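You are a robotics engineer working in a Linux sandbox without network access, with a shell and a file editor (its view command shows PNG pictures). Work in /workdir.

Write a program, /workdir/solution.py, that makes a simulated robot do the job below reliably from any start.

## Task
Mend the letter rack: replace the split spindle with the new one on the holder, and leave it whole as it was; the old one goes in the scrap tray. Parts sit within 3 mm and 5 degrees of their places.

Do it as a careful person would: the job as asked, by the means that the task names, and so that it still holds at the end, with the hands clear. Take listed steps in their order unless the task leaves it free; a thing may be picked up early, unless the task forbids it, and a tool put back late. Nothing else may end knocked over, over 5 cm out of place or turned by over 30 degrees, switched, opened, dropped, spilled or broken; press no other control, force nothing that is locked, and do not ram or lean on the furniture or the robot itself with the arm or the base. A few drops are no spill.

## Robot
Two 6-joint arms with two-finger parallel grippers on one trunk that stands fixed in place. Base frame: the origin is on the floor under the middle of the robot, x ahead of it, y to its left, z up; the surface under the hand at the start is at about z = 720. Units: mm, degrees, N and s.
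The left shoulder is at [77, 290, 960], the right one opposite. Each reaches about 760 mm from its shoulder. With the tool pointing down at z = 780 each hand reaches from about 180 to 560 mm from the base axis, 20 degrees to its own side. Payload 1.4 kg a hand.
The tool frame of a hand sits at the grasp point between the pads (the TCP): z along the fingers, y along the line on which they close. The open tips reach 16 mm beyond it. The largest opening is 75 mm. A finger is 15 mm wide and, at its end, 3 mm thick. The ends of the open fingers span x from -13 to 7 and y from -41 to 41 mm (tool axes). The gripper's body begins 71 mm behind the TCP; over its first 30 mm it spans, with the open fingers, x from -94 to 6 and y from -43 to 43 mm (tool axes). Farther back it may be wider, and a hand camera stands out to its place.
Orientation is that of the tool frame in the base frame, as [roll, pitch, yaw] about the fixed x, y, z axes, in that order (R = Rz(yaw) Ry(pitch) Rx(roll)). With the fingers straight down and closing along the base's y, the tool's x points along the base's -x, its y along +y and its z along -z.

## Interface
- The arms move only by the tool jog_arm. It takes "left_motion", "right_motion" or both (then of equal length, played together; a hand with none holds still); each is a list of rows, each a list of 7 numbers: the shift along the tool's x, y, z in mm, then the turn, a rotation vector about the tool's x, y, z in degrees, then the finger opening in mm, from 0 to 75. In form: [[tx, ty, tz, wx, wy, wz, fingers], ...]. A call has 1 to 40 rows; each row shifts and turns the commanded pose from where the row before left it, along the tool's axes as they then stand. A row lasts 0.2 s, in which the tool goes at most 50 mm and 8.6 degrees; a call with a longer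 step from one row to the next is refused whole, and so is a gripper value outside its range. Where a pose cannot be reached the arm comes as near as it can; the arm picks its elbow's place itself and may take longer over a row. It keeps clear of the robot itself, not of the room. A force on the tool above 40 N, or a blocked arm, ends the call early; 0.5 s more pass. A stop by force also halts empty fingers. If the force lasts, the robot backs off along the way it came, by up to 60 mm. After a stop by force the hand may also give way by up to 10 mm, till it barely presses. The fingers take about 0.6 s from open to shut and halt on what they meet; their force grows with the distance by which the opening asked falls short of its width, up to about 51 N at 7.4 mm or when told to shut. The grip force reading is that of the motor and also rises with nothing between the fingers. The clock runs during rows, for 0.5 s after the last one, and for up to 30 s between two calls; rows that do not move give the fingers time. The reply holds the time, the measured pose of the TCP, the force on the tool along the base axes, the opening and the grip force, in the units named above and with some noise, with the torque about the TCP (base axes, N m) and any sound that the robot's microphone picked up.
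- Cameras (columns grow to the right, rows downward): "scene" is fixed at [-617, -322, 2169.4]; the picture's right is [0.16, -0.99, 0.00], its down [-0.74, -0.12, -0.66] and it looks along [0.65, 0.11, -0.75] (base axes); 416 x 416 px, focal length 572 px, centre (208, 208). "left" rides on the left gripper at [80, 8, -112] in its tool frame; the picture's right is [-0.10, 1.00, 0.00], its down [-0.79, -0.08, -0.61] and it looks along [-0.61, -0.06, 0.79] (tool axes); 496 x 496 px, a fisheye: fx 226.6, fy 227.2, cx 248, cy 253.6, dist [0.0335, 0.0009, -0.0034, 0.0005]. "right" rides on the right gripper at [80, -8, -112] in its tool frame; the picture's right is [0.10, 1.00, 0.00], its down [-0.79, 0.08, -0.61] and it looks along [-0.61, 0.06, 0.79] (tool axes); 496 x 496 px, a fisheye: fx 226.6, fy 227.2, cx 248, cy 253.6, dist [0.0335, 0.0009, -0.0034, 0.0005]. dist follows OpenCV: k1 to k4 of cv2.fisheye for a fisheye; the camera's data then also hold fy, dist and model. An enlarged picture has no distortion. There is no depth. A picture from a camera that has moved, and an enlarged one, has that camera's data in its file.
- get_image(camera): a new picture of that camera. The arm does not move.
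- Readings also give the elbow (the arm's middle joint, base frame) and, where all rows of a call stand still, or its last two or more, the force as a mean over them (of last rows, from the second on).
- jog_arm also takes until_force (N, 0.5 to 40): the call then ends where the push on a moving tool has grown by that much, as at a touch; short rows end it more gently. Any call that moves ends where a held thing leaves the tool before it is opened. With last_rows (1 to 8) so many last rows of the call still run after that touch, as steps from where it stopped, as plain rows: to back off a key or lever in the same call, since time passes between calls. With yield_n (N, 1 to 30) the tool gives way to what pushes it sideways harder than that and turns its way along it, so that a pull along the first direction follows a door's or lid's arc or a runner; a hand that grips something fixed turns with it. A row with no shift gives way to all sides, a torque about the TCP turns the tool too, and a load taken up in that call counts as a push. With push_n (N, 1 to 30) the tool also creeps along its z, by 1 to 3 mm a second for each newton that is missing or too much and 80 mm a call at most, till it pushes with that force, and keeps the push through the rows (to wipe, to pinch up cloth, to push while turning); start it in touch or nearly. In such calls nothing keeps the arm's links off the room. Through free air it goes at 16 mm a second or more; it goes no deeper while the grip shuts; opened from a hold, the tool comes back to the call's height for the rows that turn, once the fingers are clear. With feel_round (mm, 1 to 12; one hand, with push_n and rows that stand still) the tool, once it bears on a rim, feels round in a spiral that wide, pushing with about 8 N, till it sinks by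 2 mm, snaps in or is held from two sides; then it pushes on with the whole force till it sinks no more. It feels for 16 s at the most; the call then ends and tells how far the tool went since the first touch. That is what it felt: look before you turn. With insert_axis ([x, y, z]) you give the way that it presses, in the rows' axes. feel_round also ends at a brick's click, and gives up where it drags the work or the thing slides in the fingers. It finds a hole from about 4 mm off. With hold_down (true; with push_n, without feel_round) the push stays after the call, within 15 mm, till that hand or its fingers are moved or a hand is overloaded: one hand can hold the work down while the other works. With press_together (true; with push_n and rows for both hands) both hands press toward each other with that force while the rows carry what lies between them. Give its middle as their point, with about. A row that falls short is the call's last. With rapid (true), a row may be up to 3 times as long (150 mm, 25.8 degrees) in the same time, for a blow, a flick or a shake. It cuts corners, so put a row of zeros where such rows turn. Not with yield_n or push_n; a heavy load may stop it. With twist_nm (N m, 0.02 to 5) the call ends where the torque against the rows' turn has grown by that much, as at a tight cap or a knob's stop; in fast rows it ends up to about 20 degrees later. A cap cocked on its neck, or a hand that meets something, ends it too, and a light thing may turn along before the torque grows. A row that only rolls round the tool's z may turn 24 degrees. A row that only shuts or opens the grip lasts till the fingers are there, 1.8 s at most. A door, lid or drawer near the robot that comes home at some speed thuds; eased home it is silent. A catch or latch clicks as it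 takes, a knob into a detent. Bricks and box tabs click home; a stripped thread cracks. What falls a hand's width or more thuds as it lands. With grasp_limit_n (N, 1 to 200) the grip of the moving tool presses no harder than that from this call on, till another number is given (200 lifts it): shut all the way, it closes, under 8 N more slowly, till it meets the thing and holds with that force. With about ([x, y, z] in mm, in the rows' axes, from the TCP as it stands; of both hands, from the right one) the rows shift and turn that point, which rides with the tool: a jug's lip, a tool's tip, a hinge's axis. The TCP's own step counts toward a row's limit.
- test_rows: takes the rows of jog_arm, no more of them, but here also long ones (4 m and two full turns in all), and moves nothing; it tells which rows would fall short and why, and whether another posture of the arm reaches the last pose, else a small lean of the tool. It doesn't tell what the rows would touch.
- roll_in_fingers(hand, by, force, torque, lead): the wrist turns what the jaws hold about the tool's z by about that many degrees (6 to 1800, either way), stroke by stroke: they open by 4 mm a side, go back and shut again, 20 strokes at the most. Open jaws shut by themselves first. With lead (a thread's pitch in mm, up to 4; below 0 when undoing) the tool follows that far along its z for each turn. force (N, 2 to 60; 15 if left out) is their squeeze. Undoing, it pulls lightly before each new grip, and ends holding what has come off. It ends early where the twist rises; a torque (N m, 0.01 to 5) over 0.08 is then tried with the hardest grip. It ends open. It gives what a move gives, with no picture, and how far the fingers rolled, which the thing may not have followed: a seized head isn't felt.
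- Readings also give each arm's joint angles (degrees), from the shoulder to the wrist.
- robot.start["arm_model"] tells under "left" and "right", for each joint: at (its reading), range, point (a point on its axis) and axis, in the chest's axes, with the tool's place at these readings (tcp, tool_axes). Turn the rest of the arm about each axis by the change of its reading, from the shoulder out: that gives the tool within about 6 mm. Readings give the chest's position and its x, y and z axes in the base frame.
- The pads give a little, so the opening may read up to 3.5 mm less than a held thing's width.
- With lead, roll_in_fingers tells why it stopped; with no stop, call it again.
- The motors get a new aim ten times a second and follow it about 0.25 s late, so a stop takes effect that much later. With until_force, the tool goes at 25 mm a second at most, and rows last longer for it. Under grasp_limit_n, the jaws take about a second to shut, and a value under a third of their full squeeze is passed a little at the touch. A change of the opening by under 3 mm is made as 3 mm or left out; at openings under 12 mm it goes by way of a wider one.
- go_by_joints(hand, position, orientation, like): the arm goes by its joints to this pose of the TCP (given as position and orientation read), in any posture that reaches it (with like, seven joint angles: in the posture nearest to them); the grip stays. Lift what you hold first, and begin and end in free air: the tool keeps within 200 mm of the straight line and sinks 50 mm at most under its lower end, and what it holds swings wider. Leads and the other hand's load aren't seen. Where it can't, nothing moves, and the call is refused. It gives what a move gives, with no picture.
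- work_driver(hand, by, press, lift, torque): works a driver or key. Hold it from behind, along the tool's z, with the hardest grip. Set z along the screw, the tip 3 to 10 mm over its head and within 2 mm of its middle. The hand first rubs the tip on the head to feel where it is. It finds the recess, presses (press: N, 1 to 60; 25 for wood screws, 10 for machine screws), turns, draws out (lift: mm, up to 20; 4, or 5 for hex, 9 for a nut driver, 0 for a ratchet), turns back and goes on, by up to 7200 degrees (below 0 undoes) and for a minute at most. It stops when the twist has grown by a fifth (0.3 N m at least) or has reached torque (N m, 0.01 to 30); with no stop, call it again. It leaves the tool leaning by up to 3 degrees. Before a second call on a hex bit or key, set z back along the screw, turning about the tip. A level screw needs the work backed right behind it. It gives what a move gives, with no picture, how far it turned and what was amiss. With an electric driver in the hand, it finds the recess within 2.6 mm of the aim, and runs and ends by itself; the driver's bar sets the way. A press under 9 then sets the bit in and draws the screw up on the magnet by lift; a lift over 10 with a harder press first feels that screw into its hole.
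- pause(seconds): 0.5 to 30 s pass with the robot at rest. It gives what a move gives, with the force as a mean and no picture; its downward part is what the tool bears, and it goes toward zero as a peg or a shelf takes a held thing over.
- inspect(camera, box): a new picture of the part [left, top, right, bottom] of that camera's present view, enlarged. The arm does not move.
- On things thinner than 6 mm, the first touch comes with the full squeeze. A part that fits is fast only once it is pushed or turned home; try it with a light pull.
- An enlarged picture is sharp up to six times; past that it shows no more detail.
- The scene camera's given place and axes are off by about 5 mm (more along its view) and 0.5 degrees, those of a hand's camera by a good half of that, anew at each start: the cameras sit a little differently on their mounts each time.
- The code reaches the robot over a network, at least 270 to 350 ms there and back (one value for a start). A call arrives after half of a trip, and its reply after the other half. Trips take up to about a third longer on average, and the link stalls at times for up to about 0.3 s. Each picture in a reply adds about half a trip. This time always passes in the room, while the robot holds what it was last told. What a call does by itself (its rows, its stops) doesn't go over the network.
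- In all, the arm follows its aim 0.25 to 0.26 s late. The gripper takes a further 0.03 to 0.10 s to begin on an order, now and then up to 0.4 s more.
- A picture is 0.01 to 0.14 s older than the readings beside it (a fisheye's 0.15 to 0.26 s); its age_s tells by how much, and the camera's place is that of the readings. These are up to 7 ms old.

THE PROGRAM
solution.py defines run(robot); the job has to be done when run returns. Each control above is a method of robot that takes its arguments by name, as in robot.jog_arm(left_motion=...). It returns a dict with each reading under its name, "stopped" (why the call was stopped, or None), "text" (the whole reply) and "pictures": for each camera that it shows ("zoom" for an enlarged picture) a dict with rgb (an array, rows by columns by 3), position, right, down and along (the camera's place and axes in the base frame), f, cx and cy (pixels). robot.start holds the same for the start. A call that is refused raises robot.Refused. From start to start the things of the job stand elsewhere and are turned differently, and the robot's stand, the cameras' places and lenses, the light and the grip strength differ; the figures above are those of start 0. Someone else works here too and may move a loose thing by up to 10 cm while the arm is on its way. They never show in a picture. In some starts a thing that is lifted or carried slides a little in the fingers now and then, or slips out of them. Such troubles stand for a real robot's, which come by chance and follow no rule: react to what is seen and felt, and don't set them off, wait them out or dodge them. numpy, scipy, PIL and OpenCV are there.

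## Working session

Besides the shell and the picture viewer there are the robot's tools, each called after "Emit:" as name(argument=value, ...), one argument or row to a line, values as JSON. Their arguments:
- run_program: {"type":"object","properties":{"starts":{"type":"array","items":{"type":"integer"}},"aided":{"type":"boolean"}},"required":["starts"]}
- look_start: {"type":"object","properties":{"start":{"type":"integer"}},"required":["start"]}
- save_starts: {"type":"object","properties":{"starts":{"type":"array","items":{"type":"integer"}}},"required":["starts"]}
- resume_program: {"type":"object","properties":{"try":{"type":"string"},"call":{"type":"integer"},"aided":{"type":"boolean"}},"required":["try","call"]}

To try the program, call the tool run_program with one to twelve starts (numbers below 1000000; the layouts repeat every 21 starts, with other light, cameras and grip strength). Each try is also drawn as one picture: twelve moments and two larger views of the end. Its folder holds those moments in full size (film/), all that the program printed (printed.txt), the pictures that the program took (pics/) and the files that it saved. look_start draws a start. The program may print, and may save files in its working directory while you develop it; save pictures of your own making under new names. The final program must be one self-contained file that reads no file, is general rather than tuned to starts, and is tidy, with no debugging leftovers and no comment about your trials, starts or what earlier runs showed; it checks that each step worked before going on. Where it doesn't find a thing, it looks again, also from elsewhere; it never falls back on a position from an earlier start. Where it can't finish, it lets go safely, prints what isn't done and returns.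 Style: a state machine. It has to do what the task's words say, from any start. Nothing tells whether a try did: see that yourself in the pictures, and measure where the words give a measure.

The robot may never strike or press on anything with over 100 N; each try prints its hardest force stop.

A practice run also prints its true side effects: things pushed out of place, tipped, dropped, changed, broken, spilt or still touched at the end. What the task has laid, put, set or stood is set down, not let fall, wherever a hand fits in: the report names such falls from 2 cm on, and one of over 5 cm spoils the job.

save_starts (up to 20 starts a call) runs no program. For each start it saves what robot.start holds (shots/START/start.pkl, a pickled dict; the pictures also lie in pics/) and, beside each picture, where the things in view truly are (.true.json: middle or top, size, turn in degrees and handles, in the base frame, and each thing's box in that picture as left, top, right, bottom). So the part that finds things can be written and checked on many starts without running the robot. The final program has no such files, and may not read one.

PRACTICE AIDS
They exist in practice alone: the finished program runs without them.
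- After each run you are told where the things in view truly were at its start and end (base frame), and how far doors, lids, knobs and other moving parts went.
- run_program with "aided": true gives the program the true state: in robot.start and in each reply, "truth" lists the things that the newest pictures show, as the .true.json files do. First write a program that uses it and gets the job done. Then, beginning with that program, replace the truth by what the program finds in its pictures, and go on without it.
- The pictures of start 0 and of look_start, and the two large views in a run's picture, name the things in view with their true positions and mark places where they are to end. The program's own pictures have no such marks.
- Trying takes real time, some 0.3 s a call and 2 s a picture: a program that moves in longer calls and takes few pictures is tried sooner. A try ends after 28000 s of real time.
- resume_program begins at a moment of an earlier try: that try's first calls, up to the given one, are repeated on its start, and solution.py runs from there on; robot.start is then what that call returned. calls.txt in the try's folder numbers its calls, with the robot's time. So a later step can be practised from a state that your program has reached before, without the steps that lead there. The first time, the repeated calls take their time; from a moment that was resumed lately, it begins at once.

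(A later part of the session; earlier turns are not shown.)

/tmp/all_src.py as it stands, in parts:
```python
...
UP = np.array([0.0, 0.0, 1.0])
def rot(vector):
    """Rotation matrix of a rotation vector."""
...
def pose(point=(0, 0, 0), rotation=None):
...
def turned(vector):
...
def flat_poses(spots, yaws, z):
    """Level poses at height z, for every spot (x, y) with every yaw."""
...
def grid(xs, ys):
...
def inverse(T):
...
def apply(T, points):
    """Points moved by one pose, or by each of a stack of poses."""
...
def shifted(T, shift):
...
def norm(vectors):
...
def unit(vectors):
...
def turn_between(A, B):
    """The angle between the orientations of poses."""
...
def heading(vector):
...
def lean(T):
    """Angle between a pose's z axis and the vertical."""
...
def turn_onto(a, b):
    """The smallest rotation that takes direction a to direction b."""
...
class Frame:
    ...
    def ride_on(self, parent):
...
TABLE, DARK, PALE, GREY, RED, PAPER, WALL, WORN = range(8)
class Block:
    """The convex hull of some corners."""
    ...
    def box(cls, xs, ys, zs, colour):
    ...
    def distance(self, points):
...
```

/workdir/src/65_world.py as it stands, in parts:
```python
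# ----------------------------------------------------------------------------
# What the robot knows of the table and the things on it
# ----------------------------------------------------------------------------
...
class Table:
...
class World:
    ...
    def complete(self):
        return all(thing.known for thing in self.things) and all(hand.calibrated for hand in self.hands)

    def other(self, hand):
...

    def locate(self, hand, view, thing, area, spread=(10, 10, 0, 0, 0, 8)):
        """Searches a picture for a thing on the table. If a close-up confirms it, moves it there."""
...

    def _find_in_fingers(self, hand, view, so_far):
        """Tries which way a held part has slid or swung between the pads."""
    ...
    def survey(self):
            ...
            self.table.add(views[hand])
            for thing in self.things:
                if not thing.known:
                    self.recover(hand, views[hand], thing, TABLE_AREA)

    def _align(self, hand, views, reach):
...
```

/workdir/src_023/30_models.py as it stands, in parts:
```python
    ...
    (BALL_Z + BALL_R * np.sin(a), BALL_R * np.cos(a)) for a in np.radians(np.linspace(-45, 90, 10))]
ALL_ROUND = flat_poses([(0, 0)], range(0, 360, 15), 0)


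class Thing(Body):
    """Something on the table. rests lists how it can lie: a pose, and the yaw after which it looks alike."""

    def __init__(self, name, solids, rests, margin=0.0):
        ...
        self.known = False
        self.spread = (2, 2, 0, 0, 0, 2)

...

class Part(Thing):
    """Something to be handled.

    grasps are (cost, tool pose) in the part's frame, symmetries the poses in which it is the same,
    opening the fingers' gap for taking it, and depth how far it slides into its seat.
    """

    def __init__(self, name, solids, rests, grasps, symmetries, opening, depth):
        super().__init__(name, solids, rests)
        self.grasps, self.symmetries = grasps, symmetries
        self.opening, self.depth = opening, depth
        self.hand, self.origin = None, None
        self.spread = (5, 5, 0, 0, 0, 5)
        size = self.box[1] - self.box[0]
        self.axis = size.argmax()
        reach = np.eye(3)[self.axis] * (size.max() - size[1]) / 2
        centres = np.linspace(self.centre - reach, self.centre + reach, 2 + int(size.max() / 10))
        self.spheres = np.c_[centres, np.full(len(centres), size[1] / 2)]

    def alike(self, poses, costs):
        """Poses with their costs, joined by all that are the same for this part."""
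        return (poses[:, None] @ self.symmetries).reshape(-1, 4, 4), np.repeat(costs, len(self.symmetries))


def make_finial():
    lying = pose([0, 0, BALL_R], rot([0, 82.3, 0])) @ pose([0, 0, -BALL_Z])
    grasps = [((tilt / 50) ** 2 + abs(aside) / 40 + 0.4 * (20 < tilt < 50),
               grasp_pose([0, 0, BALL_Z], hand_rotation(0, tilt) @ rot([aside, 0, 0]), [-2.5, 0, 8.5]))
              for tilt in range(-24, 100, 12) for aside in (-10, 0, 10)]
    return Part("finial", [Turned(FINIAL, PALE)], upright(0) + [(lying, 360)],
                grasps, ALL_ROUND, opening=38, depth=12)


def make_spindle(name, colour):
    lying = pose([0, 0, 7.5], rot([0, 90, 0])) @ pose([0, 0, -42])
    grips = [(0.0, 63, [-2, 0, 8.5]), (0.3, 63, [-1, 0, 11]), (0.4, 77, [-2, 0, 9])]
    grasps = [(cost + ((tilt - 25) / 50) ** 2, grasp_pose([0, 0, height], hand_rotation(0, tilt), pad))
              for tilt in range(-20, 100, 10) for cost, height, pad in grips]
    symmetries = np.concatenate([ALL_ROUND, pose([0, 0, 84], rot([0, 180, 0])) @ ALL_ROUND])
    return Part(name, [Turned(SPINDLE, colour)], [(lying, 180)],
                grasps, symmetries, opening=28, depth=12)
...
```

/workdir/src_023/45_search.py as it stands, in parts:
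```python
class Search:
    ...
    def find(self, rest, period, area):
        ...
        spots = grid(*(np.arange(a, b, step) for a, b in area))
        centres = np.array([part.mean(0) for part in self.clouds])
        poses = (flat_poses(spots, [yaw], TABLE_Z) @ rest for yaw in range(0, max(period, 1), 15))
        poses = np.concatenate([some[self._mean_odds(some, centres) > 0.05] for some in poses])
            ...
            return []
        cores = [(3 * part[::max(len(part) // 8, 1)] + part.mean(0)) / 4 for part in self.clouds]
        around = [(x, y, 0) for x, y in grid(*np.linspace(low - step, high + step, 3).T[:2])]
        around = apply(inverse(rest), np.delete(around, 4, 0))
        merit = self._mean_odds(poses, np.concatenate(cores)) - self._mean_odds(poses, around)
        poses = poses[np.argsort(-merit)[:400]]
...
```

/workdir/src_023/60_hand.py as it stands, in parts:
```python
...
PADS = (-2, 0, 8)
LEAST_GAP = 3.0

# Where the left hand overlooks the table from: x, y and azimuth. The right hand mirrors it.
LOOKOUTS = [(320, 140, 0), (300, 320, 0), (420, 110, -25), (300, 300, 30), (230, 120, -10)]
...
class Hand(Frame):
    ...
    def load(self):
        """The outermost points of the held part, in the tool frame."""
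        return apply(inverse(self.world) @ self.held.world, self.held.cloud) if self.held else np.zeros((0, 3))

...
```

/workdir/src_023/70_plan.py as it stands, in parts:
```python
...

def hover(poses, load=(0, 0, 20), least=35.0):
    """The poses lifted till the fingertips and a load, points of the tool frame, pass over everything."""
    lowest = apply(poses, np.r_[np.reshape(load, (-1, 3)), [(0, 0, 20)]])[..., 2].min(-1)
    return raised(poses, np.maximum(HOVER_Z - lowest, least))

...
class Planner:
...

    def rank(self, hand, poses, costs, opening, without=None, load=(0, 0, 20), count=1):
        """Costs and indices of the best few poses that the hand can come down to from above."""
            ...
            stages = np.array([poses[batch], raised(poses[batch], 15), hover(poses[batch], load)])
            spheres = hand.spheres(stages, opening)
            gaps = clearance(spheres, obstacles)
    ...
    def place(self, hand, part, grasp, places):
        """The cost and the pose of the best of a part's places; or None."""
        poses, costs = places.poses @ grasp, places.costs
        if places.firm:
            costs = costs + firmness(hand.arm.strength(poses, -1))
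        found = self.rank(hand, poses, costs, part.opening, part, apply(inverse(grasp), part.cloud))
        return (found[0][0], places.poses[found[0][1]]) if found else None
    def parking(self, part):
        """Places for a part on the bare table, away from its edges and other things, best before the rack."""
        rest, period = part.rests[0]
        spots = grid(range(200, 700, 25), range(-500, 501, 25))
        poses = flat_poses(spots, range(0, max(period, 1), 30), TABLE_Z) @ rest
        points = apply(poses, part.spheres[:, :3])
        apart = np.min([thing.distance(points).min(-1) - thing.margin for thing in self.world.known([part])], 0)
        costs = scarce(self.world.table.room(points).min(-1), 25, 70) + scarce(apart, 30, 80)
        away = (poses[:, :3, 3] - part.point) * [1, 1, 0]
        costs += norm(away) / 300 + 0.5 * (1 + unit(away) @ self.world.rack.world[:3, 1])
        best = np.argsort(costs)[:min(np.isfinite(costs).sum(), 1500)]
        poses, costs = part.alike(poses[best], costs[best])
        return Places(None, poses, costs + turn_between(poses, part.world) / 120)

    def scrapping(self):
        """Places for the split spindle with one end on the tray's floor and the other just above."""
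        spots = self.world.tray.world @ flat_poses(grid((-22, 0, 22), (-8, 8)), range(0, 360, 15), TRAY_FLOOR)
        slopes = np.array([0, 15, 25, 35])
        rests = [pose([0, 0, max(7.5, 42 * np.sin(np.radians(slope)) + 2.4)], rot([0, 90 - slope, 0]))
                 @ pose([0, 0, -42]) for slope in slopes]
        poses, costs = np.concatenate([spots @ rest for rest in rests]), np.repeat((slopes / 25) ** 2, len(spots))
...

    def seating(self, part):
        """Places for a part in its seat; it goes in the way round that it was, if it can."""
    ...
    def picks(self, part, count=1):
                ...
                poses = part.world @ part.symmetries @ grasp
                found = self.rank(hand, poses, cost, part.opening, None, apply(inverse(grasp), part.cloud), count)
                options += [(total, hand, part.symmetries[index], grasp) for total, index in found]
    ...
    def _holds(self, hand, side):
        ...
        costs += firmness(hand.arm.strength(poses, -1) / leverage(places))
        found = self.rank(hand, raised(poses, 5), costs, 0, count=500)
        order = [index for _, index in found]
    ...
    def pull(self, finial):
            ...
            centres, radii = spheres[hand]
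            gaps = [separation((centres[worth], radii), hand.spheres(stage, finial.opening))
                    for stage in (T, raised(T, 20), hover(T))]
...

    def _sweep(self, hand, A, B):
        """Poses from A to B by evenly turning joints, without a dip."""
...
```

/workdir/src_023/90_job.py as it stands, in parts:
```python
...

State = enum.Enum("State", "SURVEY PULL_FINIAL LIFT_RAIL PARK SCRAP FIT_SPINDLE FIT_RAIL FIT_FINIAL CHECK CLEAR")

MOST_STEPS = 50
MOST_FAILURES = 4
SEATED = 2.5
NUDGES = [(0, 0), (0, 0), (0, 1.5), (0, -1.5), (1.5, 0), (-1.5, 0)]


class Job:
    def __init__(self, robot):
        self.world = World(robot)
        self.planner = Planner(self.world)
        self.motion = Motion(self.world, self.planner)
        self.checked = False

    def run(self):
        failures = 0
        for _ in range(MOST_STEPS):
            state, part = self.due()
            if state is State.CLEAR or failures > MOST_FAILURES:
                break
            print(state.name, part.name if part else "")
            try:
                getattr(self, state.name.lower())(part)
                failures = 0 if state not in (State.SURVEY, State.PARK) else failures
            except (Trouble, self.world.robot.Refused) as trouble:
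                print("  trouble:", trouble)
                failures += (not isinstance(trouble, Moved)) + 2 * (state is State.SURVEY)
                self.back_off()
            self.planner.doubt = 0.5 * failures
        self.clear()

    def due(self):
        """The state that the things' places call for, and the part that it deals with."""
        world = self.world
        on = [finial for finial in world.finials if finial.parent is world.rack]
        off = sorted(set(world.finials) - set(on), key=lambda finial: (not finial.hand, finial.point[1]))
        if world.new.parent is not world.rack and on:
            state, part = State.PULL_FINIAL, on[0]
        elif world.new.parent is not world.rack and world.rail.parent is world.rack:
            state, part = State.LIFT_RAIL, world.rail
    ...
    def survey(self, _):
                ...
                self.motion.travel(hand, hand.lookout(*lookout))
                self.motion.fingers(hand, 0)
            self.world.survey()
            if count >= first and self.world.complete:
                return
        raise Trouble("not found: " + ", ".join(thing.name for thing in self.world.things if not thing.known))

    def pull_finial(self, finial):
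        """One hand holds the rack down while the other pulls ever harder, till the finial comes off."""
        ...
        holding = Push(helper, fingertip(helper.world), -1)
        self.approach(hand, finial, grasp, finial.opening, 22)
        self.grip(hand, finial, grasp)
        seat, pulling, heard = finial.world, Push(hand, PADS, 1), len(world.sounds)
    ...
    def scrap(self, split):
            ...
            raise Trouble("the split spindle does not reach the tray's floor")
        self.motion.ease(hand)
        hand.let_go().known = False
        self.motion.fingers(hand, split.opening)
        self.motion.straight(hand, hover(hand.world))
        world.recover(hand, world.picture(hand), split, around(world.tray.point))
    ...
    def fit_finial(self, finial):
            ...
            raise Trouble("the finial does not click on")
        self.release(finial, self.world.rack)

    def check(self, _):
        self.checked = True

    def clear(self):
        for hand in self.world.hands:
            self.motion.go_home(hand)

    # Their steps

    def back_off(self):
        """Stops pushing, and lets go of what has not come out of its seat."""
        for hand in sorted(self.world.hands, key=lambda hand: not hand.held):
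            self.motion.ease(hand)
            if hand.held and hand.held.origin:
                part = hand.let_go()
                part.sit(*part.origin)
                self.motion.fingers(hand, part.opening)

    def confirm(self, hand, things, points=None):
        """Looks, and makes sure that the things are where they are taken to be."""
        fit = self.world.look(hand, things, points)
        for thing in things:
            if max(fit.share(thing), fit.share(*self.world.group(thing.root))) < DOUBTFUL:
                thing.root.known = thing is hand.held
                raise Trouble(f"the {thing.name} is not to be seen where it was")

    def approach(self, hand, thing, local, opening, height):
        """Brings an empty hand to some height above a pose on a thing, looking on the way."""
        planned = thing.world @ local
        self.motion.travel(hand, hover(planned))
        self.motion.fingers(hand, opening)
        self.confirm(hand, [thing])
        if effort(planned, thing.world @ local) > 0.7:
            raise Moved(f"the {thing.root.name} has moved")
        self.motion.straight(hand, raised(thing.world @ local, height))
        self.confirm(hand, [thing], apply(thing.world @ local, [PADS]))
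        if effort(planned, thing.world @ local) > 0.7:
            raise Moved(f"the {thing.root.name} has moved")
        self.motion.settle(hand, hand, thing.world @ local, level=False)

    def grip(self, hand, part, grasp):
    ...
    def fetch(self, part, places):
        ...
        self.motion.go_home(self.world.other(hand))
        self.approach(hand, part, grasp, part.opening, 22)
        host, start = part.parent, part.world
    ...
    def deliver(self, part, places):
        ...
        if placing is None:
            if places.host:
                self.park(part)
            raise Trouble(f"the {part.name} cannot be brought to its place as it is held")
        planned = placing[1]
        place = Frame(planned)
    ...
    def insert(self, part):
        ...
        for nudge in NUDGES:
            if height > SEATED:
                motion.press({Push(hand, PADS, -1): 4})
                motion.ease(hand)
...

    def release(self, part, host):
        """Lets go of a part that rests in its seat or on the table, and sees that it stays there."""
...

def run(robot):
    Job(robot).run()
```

```bash
cd /workdir; python3 - <<'E'
def sub(f,a,b,n=1):
    s=open(f).read();assert s.count(a)==n,(f,a,s.count(a));open(f,'w').write(s.replace(a,b))
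def cut(f,a,b,new):
    s=open(f).read();i=s.index(a);j=s.index(b,i) if b else len(s);open(f,'w').write(s[:i]+new+s[j:])

f='src/30_models.py'
cut(f,'class Part(Thing):','# ----------------------------------------------------------------------------\n# The robot','''class Part(Thing):
    """Something to be handled.

    grasps are (cost, tool pose) in the part's frame, lays (cost, pose) in which it may be let go on a floor,
    symmetries the poses in which it is the same, and depth how far it slides into its seat.
    """

    def __init__(self, name, solids, rests, grasps, lays, symmetries, depth):
        super().__init__(name, solids, rests)
        self.grasps, self.symmetries, self.depth = grasps, symmetries, depth
        self.lays = [(cost, self.resting(rotation)) for cost, rotation in lays]
        self.rests = [(self.resting(rotation), period) for rotation, period in rests]
        self.hand, self.origin = None, None
        self.spread = FLAT
        size = self.box[1] - self.box[0]
        self.axis = size.argmax()
        reach = np.eye(3)[self.axis] * (size.max() - size[1]) / 2
        centres = np.linspace(self.centre - reach, self.centre + reach, 2 + int(size.max() / 10))
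        self.spheres = np.c_[centres, np.full(len(centres), size[1] / 2)]

    def resting(self, rotation):
        """The pose, so turned, in which the part touches the floor with its middle over the origin."""
        middle = rotation @ self.centre
        return pose([-middle[0], -middle[1], -(self.cloud @ rotation[2]).min()], rotation)

    def laid(self, spots, costs):
        """The poses, with their costs, in which the part may be let go at some level poses."""
        poses = np.concatenate([spots @ lay for _, lay in self.lays])
        costs = np.concatenate([costs + cost for cost, _ in self.lays])
        return (poses[:, None] @ self.symmetries).reshape(-1, 4, 4), np.repeat(costs, len(self.symmetries))


def make_finial():
    grasps = [((tilt / 50) ** 2 + abs(aside) / 40 + 0.4 * (20 < tilt < 50),
               grasp_pose([0, 0, BALL_Z], hand_rotation(0, tilt) @ rot([aside, 0, 0]), [-2.5, 0, 8.5]))
              for tilt in range(-24, 100, 12) for aside in (-10, 0, 10)]
    rests = [(np.eye(3), 0), (rot([0, 82.3, 0]), 360)]
    return Part("finial", [Turned(FINIAL, PALE)], rests, grasps, [(0, np.eye(3))], ALL_ROUND, depth=12)


def make_spindle(name, colour):
    grips = [(0.0, 63, [-2, 0, 8.5]), (0.3, 63, [-1, 0, 11]), (0.4, 77, [-2, 0, 9])]
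    grasps = [(cost + ((tilt - 25) / 50) ** 2, grasp_pose([0, 0, height], hand_rotation(0, tilt), pad))
              for tilt in range(-20, 100, 10) for cost, height, pad in grips]
    lays = [((slope / 25) ** 2, rot([0, 90 - slope, 0])) for slope in (0, 15, 25, 35)]
    symmetries = np.concatenate([ALL_ROUND, pose([0, 0, 84], rot([0, 180, 0])) @ ALL_ROUND])
    return Part(name, [Turned(SPINDLE, colour)], [(lays[0][1], 180)], grasps, lays, symmetries, depth=12)


def make_rail():
    """If the rail lies on its side, it is taken by its faces and let go tipped over, so that it settles flat."""
    grasps = [((tilt / 45) ** 2 + abs(x) / 80 + (abs(x) > 50),
               grasp_pose([x, 0, 2.5], hand_rotation(0, tilt), [-4.8 if tilt < 0 else 6.4, 0, 16]))
              for tilt in range(-20, 60, 10) for x in (-82, -45, -25, -5, 15, 35, 72)]
    on_side = pose([0, 0, 6], rot([-90, 0, 0]))
    grasps += [(cost + 2, on_side @ shifted(grasp, [0, 0, -1.5])) for cost, grasp in grasps]
    rests = [(np.eye(3), 180), (rot([90, 0, 0]), 360)]
    lays = [(0, np.eye(3)), (3, rot([40, 0, 0]))]
    return Part("rail", [Block.box((-88.9, 88.9), (-9.85, 9.85), (0.1, 11.85), DARK)], rests,
                grasps, lays, flat_poses([(0, 0)], (0, 180), 0), depth=24)


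''')
sub(f,'''ALL_ROUND = flat_poses([(0, 0)], range(0, 360, 15), 0)
''','''ALL_ROUND = flat_poses([(0, 0)], range(0, 360, 15), 0)

# How far a thing may be off from where it is taken to be: mm along and degrees about x, y and z.
STEADY, FLAT, ASKEW = (2, 2, 0, 0, 0, 2), (5, 5, 0, 0, 0, 5), (5, 5, 5, 6, 6, 5)
''')
sub(f,"self.spread = (2, 2, 0, 0, 0, 2)","self.spread = STEADY")

f='src/70_plan.py'
sub(f,'''def hover(poses, load=(0, 0, 20), least=35.0):
    """The poses lifted till the fingertips and a load, points of the tool frame, pass over everything."""
    lowest = apply(poses, np.r_[np.reshape(load, (-1, 3)), [(0, 0, 20)]])[..., 2].min(-1)
''','''def opening_for(load):
    """The fingers' gap for taking or leaving a load, given as points of the tool frame."""
    return round(np.ptp(load[:, 1]) + 15) if len(load) else 0


def hover(poses, load=NO_LOAD, least=35.0):
    """The poses lifted till the fingertips and a load pass over everything."""
    lowest = apply(poses, np.r_[load, [(0, 0, 20)]])[..., 2].min(-1)
''')
sub(f,"def rank(self, hand, poses, costs, opening, without=None, load=(0, 0, 20), count=1):","def rank(self, hand, poses, costs, load=NO_LOAD, without=None, count=1):")
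sub(f,"spheres = hand.spheres(stages, opening)","spheres = hand.spheres(stages, opening_for(load))")
sub(f,'''        poses, costs = places.poses @ grasp, places.costs
''','''        poses = places.poses @ grasp
        costs = places.costs + scarce(-np.abs(poses[:, 2, 1]), -0.85, -0.5)
''')
sub(f,"self.rank(hand, poses, costs, part.opening, part, apply(inverse(grasp), part.cloud))","self.rank(hand, poses, costs, part.seen_from(grasp), part)")
sub(f,"self.rank(hand, poses, cost, part.opening, None, apply(inverse(grasp), part.cloud), count)","self.rank(hand, poses, cost, part.seen_from(grasp), count=count)")
sub(f,"self.rank(hand, raised(poses, 5), costs, 0, count=500)","self.rank(hand, raised(poses, 5), costs, count=500)")
sub(f,"hand.spheres(stage, finial.opening))","hand.spheres(stage, opening_for(finial.seen_from(grasp))))")
cut(f,'        rest, period = part.rests[0]','    def seating','''        rest, period = part.rests[0]
        spots = grid(range(200, 700, 25), range(-500, 501, 25))
        spots = flat_poses(spots, range(0, 360 if period else 1, 30), TABLE_Z)
        points = apply(spots @ rest, part.spheres[:, :3])
        apart = np.min([thing.distance(points).min(-1) - thing.margin for thing in self.world.known([part])], 0)
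        costs = scarce(self.world.table.room(points).min(-1), 25, 70) + scarce(apart, 30, 80)
        away = (spots[:, :3, 3] - part.middle) * [1, 1, 0]
        costs += norm(away) / 300 + 0.5 * (1 + unit(away) @ self.world.rack.world[:3, 1])
        best = np.argsort(costs)[:min(np.isfinite(costs).sum(), 20000 // len(part.symmetries))]
        poses, costs = part.laid(spots[best], costs[best])
        return Places(None, poses, costs + turn_between(poses, part.world) / 120)

    def scrapping(self):
        """Places for the split spindle with one end on the tray's floor and the other on it or just above."""
        spots = self.world.tray.world @ flat_poses(grid((-22, 0, 22), (-8, 8)), range(0, 360, 15), TRAY_FLOOR)
        return Places(self.world.tray, *self.world.split.laid(spots, np.zeros(len(spots))))

''')
sub(f,'''    def _sweep(''','''    def overlook(self, point):
        """A hand, and a pose from which its camera looks down on a point; or None."""
        turns = [(azimuth, tilt, back) for azimuth in range(-120, 121, 30) for tilt in (0, 20) for back in (30, 130)]
        options = []
        for hand in self.hands:
            eyes = [pose([*point[:2], TABLE_Z + 300]) @ turned([0, 0, azimuth]) @ pose([-back, 0, 0], hand_rotation(0, tilt))
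                    for azimuth, tilt, back in turns]
            poses = np.array(eyes) @ pose(-hand.camera.local[:3, 3])
            found = self.rank(hand, poses, np.array([back / 50 + tilt / 40 for _, tilt, back in turns]))
            options += [(cost, hand, poses[index]) for cost, index in found]
        return min(options, key=lambda option: option[0])[1:] if options else None

    def _sweep(''')
sub('src/30_models.py','''    def laid(self''','''    def seen_from(self, grasp):
        """The part's outermost points in the tool frame of a grasp."""
        return apply(inverse(grasp), self.cloud)

    def laid(self''')
f='src/60_hand.py'
sub(f,"LEAST_GAP = 3.0\n","LEAST_GAP = 3.0\nNO_LOAD = np.zeros((0, 3))\n")
sub(f,"return apply(inverse(self.world) @ self.held.world, self.held.cloud) if self.held else np.zeros((0, 3))","return self.held.seen_from(inverse(self.held.world) @ self.world) if self.held else NO_LOAD")

f='src/45_search.py'
sub(f,'''        centres = np.array([part.mean(0) for part in self.clouds])
        poses = (flat''','''        cores = np.concatenate([(3 * part[::max(len(part) // 8, 1)] + part.mean(0)) / 4 for part in self.clouds])
        centres = np.array([part.mean(0) for part in self.clouds]) if self.clouds[1:] else cores
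        poses = (flat''')
sub(f,'''        cores = [(3 * part[::max(len(part) // 8, 1)] + part.mean(0)) / 4 for part in self.clouds]
''','')
sub(f,"self._mean_odds(poses, np.concatenate(cores))","self._mean_odds(poses, cores)")

f='src/65_world.py'
cut(f,'    def locate(','    def _find_in_fingers','''    def _free_seats(self, part):
        """(host, seat) for the seats that a part belongs in and no other part has taken."""
        seats = [(self.rack, self.seats[part])] + [(self.holder, pose([0, 0, HOLDER_FOOT]))] * (part is self.new)
        return [(host, seat) for host, seat in seats
                if host.known and not any(np.allclose(other.local, seat) for other in self.group(host)[1:])]

    def locate(self, hand, view, thing, area, spread=(10, 10, 0, 0, 0, 8), guesses=()):
        """Searches a picture for a loose thing. If a close-up confirms it, moves it there."""
        group = self.group(thing)
        search = Search(view, group, self.covers(group))
        poses = [T for rest, period in thing.rests for T in search.find(rest, period, area)]
        if isinstance(thing, Part):
            poses = [self._on_floor(view, thing, T) for T in poses]
        poses = [T for _, _, T in self._try_poses(view, thing, group, [*poses, *guesses], spread)]
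        while poses:
            near = [norm(apply(T, thing.centre) - apply(poses[0], thing.centre)) < thing.size for T in poses]
            close = self.close_up(hand, apply(poses[0], thing.cloud))
            for share, fit, T in self._try_poses(close, thing, group, itertools.compress(poses, near), spread)[:1]:
                if share > SEEN:
                    thing.local = T
                    return fit
            poses = [T for T, tried in zip(poses, near) if not tried]
        return None

    def recover(self, hand, view, thing, area):
        """Searches a picture for a thing whose place is not known: on any floor, askew, or in a seat."""
        thing.ride_on(None)
        if not isinstance(thing, Part):
            thing.known = bool(self.locate(hand, view, thing, area))
            return
        seats, thing.spread = self._free_seats(thing), ASKEW
        guesses = [shifted(host.world @ seat, height * UP) for host, seat in seats for height in (0, thing.depth)]
        thing.known = bool(self.locate(hand, view, thing, area, (10, 10, 5, 6, 6, 8), guesses))
        for host, seat in seats:
            if thing.known and lean(thing.world) < 6 and norm(thing.point - apply(host.world, seat[:3, 3])) < 6:
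                thing.sit(host, seat)
        if thing.known and thing is self.split and self._floor(thing.middle)[0] is self.tray:
            thing.ride_on(self.tray)

''')
sub(f,'''        return all(thing.known for thing in self.things) and all(hand.calibrated for hand in self.hands)
''','''        return not self.missing and all(hand.calibrated for hand in self.hands)

    @property
    def missing(self):
        return [thing for thing in self.things if not thing.known]
''')
sub(f,'''            for thing in self.things:
                if not thing.known:
                    self.recover(hand, views[hand], thing, TABLE_AREA)
''','''            for thing in self.missing:
                self.recover(hand, views[hand], thing, TABLE_AREA)
''')

f='src/90_job.py'
cut(f,'State = enum','    def pull_finial','''State = enum.Enum("State", "SURVEY PULL_FINIAL LIFT_RAIL PARK SCRAP FIT_SPINDLE FIT_RAIL FIT_FINIAL CHECK CLEAR")

MOST_STEPS = 60
MOST_FAILURES = 5
SNUG, SEATED = 2.5, 4.5  # how high a part may stand in its seat, before and after a light push
NUDGES = [(0, 0), (0, 0), (0, 1.5), (0, -1.5), (1.5, 0), (-1.5, 0)]


class Job:
    def __init__(self, robot):
        self.world = World(robot)
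        self.planner = Planner(self.world)
        self.motion = Motion(self.world, self.planner)
        self.fast = set(self.world.finials)
        self.checked = False

    def run(self):
        failures = 0
        for _ in range(MOST_STEPS):
            state, part = self.due()
            if state is State.CLEAR or failures > MOST_FAILURES:
                break
            print(state.name, part.name if part else "")
            trouble = self.attempt(getattr(self, state.name.lower()), part)
            if trouble:
                failures += (not isinstance(trouble, Moved)) + 2 * (state is State.SURVEY)
                self.attempt(self.back_off)
            elif state not in (State.SURVEY, State.PARK):
                failures = 0
            self.planner.doubt = 0.5 * failures
        self.clear()

    def attempt(self, step, *arguments):
        """Runs a step. Returns what went wrong, if anything did."""
        try:
            step(*arguments)
        except (Trouble, self.world.robot.Refused) as trouble:
            print("  trouble:", trouble)
            return trouble
        return None

    def undone(self):
        """The states that the parts' places still call for, in their order, each with its part."""
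        world, rack = self.world, self.world.rack
        out = [spindle for spindle in (world.new, *world.sound) if spindle.parent is not rack]
        on = [finial for finial in world.finials if finial.parent is rack]
        steps = [(State.PULL_FINIAL, finial) for finial in on if out]
        if out and world.rail.parent is rack:
            steps += [(State.LIFT_RAIL, world.rail)]
        if world.split.parent is not world.tray:
            steps += [(State.SCRAP, world.split)]
        steps += [(State.FIT_SPINDLE, spindle) for spindle in out]
        if out or world.rail.parent is not rack:
            steps += [(State.FIT_RAIL, world.rail)]
        steps += [(State.FIT_FINIAL, finial) for finial in sorted(world.finials, key=lambda finial: not finial.hand)
                  if out or finial not in self.fast.intersection(on)]
        return steps + [(State.CHECK, None)] * (not self.checked)

    def due(self):
        """The next state, and the part that it deals with."""
        world = self.world
        steps = [(state, part) for state, part in self.undone() if part is None or part in world.things]
        state, part = steps[0] if steps else (State.CLEAR, None)
        for hand in world.hands:
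            if hand.held and (hand.held is not part or not world.complete):
                return State.PARK, hand.held
        return (state, part) if world.complete else (State.SURVEY, None)

    # The states

    def survey(self, _):
        """Looks from one place after another till all is found. The job can go on without leaflet or scrap."""
        world = self.world
        first = not any(hand.calibrated for hand in world.hands)
        for count, lookout in enumerate(LOOKOUTS):
            self.look_out(lookout)
            world.survey()
            if count == 1 and world.rack.known:
                self.seek([thing for thing in world.missing if isinstance(thing, Part)])
            if count >= first and world.complete:
                return
        world.things = [thing for thing in world.things if thing.known or thing not in (world.leaflet, world.split)]
        if not world.complete:
            raise Trouble("not found: " + ", ".join(thing.name for thing in world.missing))

''')
sub(f,"self.approach(hand, finial, grasp, finial.opening, 22)\n","self.approach(hand, finial, grasp, opening_for(finial.seen_from(grasp)), 22)\n        self.fast.discard(finial)\n")
sub(f,"self.approach(hand, part, grasp, part.opening, 22)","self.approach(hand, part, grasp, opening_for(part.seen_from(grasp)), 22)")
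sub(f,'''        self.motion.ease(hand)
        hand.let_go().known = False
        self.motion.fingers(hand, split.opening)
''','''        self.let_go(hand).known = False
''')
sub(f,'''        self.release(finial, self.world.rack)
''','''        self.fast.add(finial)
        self.release(finial, self.world.rack)
''')
cut(f,'    def check(self','    def confirm(','''    def check(self, _):
        """Looks from one place after another till each part has been seen in its place."""
        world = self.world
        unseen = set(world.group(world.rack)[1:] + world.group(world.tray)[1:])
        for lookout in LOOKOUTS[1:] + LOOKOUTS[:1]:
            self.look_out(lookout)
            for hand, host in itertools.product(world.hands, (world.rack, world.tray)):
                if unseen.intersection(world.group(host)):
                    fit = world.look(hand, [host], apply(host.world, host.cloud))
                    unseen -= {part for part in world.group(host) if fit.share(part) > SEEN}
            if not unseen:
                self.checked = True
                return
        for part in unseen:
            part.ride_on(None)
            part.known = False
        raise Trouble("not seen in its place: " + ", ".join(part.name for part in unseen))

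    def clear(self):
        """Sets down what the hands still hold, takes them away and tells how the job stands."""
        for hand in self.world.hands:
            if hand.held:
                self.attempt(self.park, hand.held)
            if hand.held:
                self.attempt(self.abandon, hand)
        for hand in self.world.hands:
            self.attempt(self.motion.go_home, hand)
        left = [state.name + (f" ({part.name})" if part else "") for state, part in self.undone()]
        print("Not done: " + ", ".join(left) if left else "The letter rack is mended.")

    # Their steps

    def back_off(self):
        """Stops pushing, and lets go of what has not come out of its seat."""
        for hand in sorted(self.world.hands, key=lambda hand: not hand.held):
            self.motion.ease(hand)
            if hand.held and hand.held.origin:
                origin = hand.held.origin
                self.let_go(hand).sit(*origin)

    def abandon(self, hand):
        """Lowers the held part where it is till it rests on something, and leaves it there."""
        self.motion.lower(hand, hand, raised(hand.world, TABLE_Z - hand.point[2]))
        self.let_go(hand)

    def look_out(self, lookout):
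        for hand in self.world.hands:
            self.motion.travel(hand, hand.lookout(*lookout))
            self.motion.fingers(hand, 0)

    def seek(self, parts):
        """Looks down for lost parts from close by: where each was last, behind the rack and before it."""
        world = self.world
        for part in parts:
            for point in [part.middle, *apply(world.rack.world, [(0, 130, 0), (0, 20, 0), (0, -90, 0)])]:
                hand, lookout = self.planner.overlook(point) or (None, None)
                if hand and not part.known:
                    self.motion.travel(hand, lookout)
                    world.look(hand, [])
                    world.recover(hand, world.picture(hand), part, around(point, 250))

''')
sub(f,'''        self.motion.fingers(hand, 0)
        if not LEAST_GAP < hand.gap < part.opening - 6:
            self.motion.fingers(hand, part.opening)
''','''        opening = hand.opening
        self.motion.fingers(hand, 0)
        if not LEAST_GAP < hand.gap < opening - 6:
            self.motion.fingers(hand, opening)
''')
sub(f,'''            if height > SEATED:
                motion.press''','''            if height > SNUG:
                motion.press''')
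sub(f,'''            if places.host:
                self.park(part)
            raise Trouble(f"the {part.name} cannot be brought to its place as it is held")
''','''            if places.host:
                self.park(part)
            raise Trouble(f"the {part.name} cannot be brought to its place as it is held")
''')
cut(f,'    def release(','def run(robot)','''    def let_go(self, hand):
        self.motion.ease(hand)
        opening, part = opening_for(hand.load), hand.let_go()
        self.motion.fingers(hand, opening)
        return part

    def release(self, part, host):
        """Lets go of a part that rests in its seat or on the table, and sees that it stays there."""
        hand = part.hand
        self.let_go(hand)
        if host:
            part.sit(host, self.world.seats[part])
        else:
            rest, spot = part.rests[0][0], pose([*part.middle[:2], TABLE_Z])
            part.sit(None, spot @ part.resting(turn_onto(part.world[:3, :3] @ rest[2, :3], UP) @ part.world[:3, :3]))
            part.spread = FLAT
        self.motion.straight(hand, raised(hand.world, 35))
        self.confirm(hand, [part], apply(part.world, part.cloud))


''')
E
grep -n "\.opening" src/*.py | grep -v "hand.opening\|self.opening"; cd dev; cat > t_fall.py <<'E'
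"plan feasibility for parts lying at random places near the rack"
from layouts import *
import time
rng=np.random.default_rng(int(sys.argv[2]));kind=sys.argv[1];tally={}
for i in range(21):
    W=true_world(i);W.table.bare[:]=1;P=Planner(W)
    for k,f in enumerate(W.finials):f.sit(None,pose([200,-500+40*k,720]))
    if kind!='finial':W.rail.sit(None,pose([200,500,720]))
    if kind=='new':W.split.sit(None,pose([200,400,720]))
    part=dict(finial=W.finials[0],new=W.new,split=W.split,rail=W.rail,side=W.rail)[kind]
    for rep in range(2):
        rest=part.rests[-1 if kind!='rail' else 0][0]
        while True:
            p=apply(W.rack.world,[rng.uniform(-170,170),rng.uniform(-120,130),0]);T=pose(p,rot([0,0,rng.uniform(0,360)]))@rest
            T=shifted(T,UP*W._floor(p)[1]);pts=apply(T,part.spheres[:,:3])
            if min(t.distance(pts).min() for t in W.known([part]))>min(part.spheres[0,3],5.8)-.5:break
        part.sit(None,T);t=time.time();places=P.scrapping() if kind=='split' else P.seating(part)
        try:
            h,g=P.transfer(part,places);res='direct' if P.place(h,part,g,places) else 'park' if P.place(h,part,g,P.parking(part)) else 'stuck'
        except Trouble:res='nopick'
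        tally[res]=tally.get(res,0)+1
        if res in('stuck','nopick') or (res=='park' and kind!='side'):print(i,res,p[:2].round(),'in rack',apply(inverse(W.rack.world),p)[:2].round(),'yaw',round(heading((inverse(W.rack.world)@T)[:3,part.axis])),'%.0fs'%(time.time()-t))
print(kind,tally)
E
(for k in finial rail side; do python3 t_fall.py $k 0; done > /tmp/a.txt 2>&1 & for k in new split; do python3 t_fall.py $k 0; done > /tmp/b.txt 2>&1; wait); cat /tmp/a.txt /tmp/b.txt
```

```text
0 nopick [245. -34.] in rack [ 47. -53.] yaw 117 0s
1 stuck [ 424. -295.] in rack [148.  84.] yaw 162 0s
2 nopick [373. 116.] in rack [-110.   96.] yaw -118 0s
2 nopick [321.  10.] in rack [-68. -14.] yaw 57 0s
3 nopick [476. 124.] in rack [-128.   48.] yaw -49 0s
3 nopick [441. -54.] in rack [ 39. -24.] yaw 77 0s
4 nopick [ 574. -201.] in rack [163.  51.] yaw -78 0s
4 nopick [499. -42.] in rack [ -5. 102.] yaw 24 0s
5 nopick [472. -70.] in rack [-48.  23.] yaw -33 0s
5 nopick [433.  22.] in rack [ 32. -36.] yaw -8 0s
6 nopick [463. -83.] in rack [133. -63.] yaw -50 0s
6 nopick [610. 149.] in rack [-89.  99.] yaw 107 0s
7 nopick [434. -80.] in rack [101. -62.] yaw 110 0s
8 nopick [337.  82.] in rack [-32. -70.] yaw 152 0s
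8 nopick [330.  17.] in rack [ 27. -45.] yaw 1 0s
9 nopick [472. 128.] in rack [-102.  116.] yaw -162 0s
9 nopick [388. 127.] in rack [-134.   37.] yaw 41 0s
10 nopick [532.  44.] in rack [-20. 119.] yaw -97 0s
10 nopick [449.  39.] in rack [-25.  35.] yaw 81 0s
13 stuck [539. 136.] in rack [-119.  123.] yaw 45 0s
13 nopick [ 437. -103.] in rack [110.  -0.] yaw 169 0s
14 nopick [ 611. -126.] in rack [103. 111.] yaw 169 0s
14 nopick [470. -75.] in rack [13. -9.] yaw 48 0s
15 nopick [ 589. -178.] in rack [-156.   63.] yaw 72 0s
15 nopick [ 595. -178.] in rack [-160.   60.] yaw -143 0s
16 nopick [ 471. -208.] in rack [88.  8.] yaw 63 0s
16 nopick [549.  29.] in rack [-148.   90.] yaw 113 0s
17 nopick [523. 194.] in rack [-53. -12.] yaw 109 0s
18 nopick [398.  54.] in rack [132. -64.] yaw 143 0s
18 nopick [515. 244.] in rack [-72.  27.] yaw -63 0s
19 nopick [544.  55.] in rack [105.  20.] yaw 100 0s
19 nopick [405. 110.] in rack [-30.  85.] yaw -138 0s
20 nopick [565. 114.] in rack [32. 92.] yaw 150 0s
finial {'nopick': 31, 'direct': 9, 'stuck': 2}
1 nopick [ 597. -131.] in rack [-68. -14.] yaw 171 0s
7 nopick [ 621. -106.] in rack [124. 125.] yaw 76 0s
11 nopick [638. -75.] in rack [156. 111.] yaw -76 0s
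rail {'direct': 39, 'nopick': 3}
1 nopick [ 597. -131.] in rack [-68. -14.] yaw 171 0s
2 nopick [374. -78.] in rack [ 32. -36.] yaw -172 0s
3 nopick [548. 113.] in rack [-102.  116.] yaw -151 0s
4 nopick [ 614. -140.] in rack [145. 122.] yaw 53 0s
6 nopick [ 500. -104.] in rack [156. -28.] yaw -75 0s
7 nopick [446. -31.] in rack [ 52. -52.] yaw -16 0s
9 nopick [533. -97.] in rack [129.  83.] yaw -53 0s
11 nopick [ 623. -158.] in rack [163.  27.] yaw 130 0s
15 nopick [517.  51.] in rack [ 24. -97.] yaw -8 0s
17 nopick [624. 219.] in rack [-127.   62.] yaw -138 0s
18 nopick [389.  36.] in rack [151. -70.] yaw -78 0s
20 nopick [489.  46.] in rack [109.  26.] yaw -90 0s
side {'park': 30, 'nopick': 12}
0 nopick [245. -34.] in rack [ 47. -53.] yaw 117 0s
0 park [422. 144.] in rack [-164.   83.] yaw 71 0s
1 park [ 424. -295.] in rack [148.  84.] yaw 162 0s
3 nopick [ 540. -160.] in rack [163.  51.] yaw -48 0s
4 nopick [499. -42.] in rack [ -5. 102.] yaw 24 0s
4 nopick [411. -63.] in rack [-48.  23.] yaw 164 0s
7 park [452.  -7.] in rack [ 27. -45.] yaw -27 0s
8 nopick [534.  52.] in rack [-102.  116.] yaw -110 0s
8 nopick [481. 118.] in rack [-134.   37.] yaw 93 0s
9 nopick [507.  54.] in rack [-20. 119.] yaw -113 0s
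10 nopick [ 556. -120.] in rack [145. 122.] yaw 88 0s
11 nopick [611. -53.] in rack [124. 125.] yaw 0 0s
13 nopick [476. 167.] in rack [-156.   63.] yaw -54 0s
13 nopick [473. 171.] in rack [-160.   60.] yaw 91 0s
14 park [518. 107.] in rack [-148.   90.] yaw 97 0s
18 nopick [475. 328.] in rack [-150.  -25.] yaw -107 0s
18 nopick [602. 162.] in rack [ -4. 124.] yaw 17 0s
19 nopick [569.  45.] in rack [130.   8.] yaw 120 0s
20 park [414.  -3.] in rack [168. -41.] yaw 164 0s
20 park [542.  18.] in rack [129.  83.] yaw -22 0s
new {'nopick': 14, 'park': 6, 'direct': 22}
0 nopick [245. -34.] in rack [ 47. -53.] yaw 117 0s
1 nopick [ 424. -295.] in rack [148.  84.] yaw 162 0s
3 nopick [ 540. -160.] in rack [163.  51.] yaw -48 0s
4 nopick [499. -42.] in rack [ -5. 102.] yaw 24 0s
4 nopick [411. -63.] in rack [-48.  23.] yaw 164 0s
8 nopick [534.  52.] in rack [-102.  116.] yaw -110 0s
8 nopick [481. 118.] in rack [-134.   37.] yaw 93 0s
9 nopick [507.  54.] in rack [-20. 119.] yaw -113 0s
10 nopick [ 556. -120.] in rack [145. 122.] yaw 88 0s
11 nopick [611. -53.] in rack [124. 125.] yaw 0 0s
13 nopick [476. 167.] in rack [-156.   63.] yaw -54 0s
13 nopick [473. 171.] in rack [-160.   60.] yaw 91 0s
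18 nopick [475. 328.] in rack [-150.  -25.] yaw -107 0s
18 nopick [602. 162.] in rack [ -4. 124.] yaw 17 0s
19 nopick [569.  45.] in rack [130.   8.] yaw 120 0s
split {'nopick': 15, 'direct': 27}
```

```bash
cd /workdir; ls; wc -l src/*.py
```

```text
__pycache__
dev
pics
runs
shots
solution.py
src
src_023
start0
view
  135 src/10_geom.py
  134 src/20_solids.py
   88 src/25_kinematics.py
  188 src/30_models.py
  259 src/40_vision.py
   76 src/45_search.py
  115 src/60_hand.py
  257 src/65_world.py
  249 src/70_plan.py
  151 src/80_motion.py
  337 src/90_job.py
 1989 total
```

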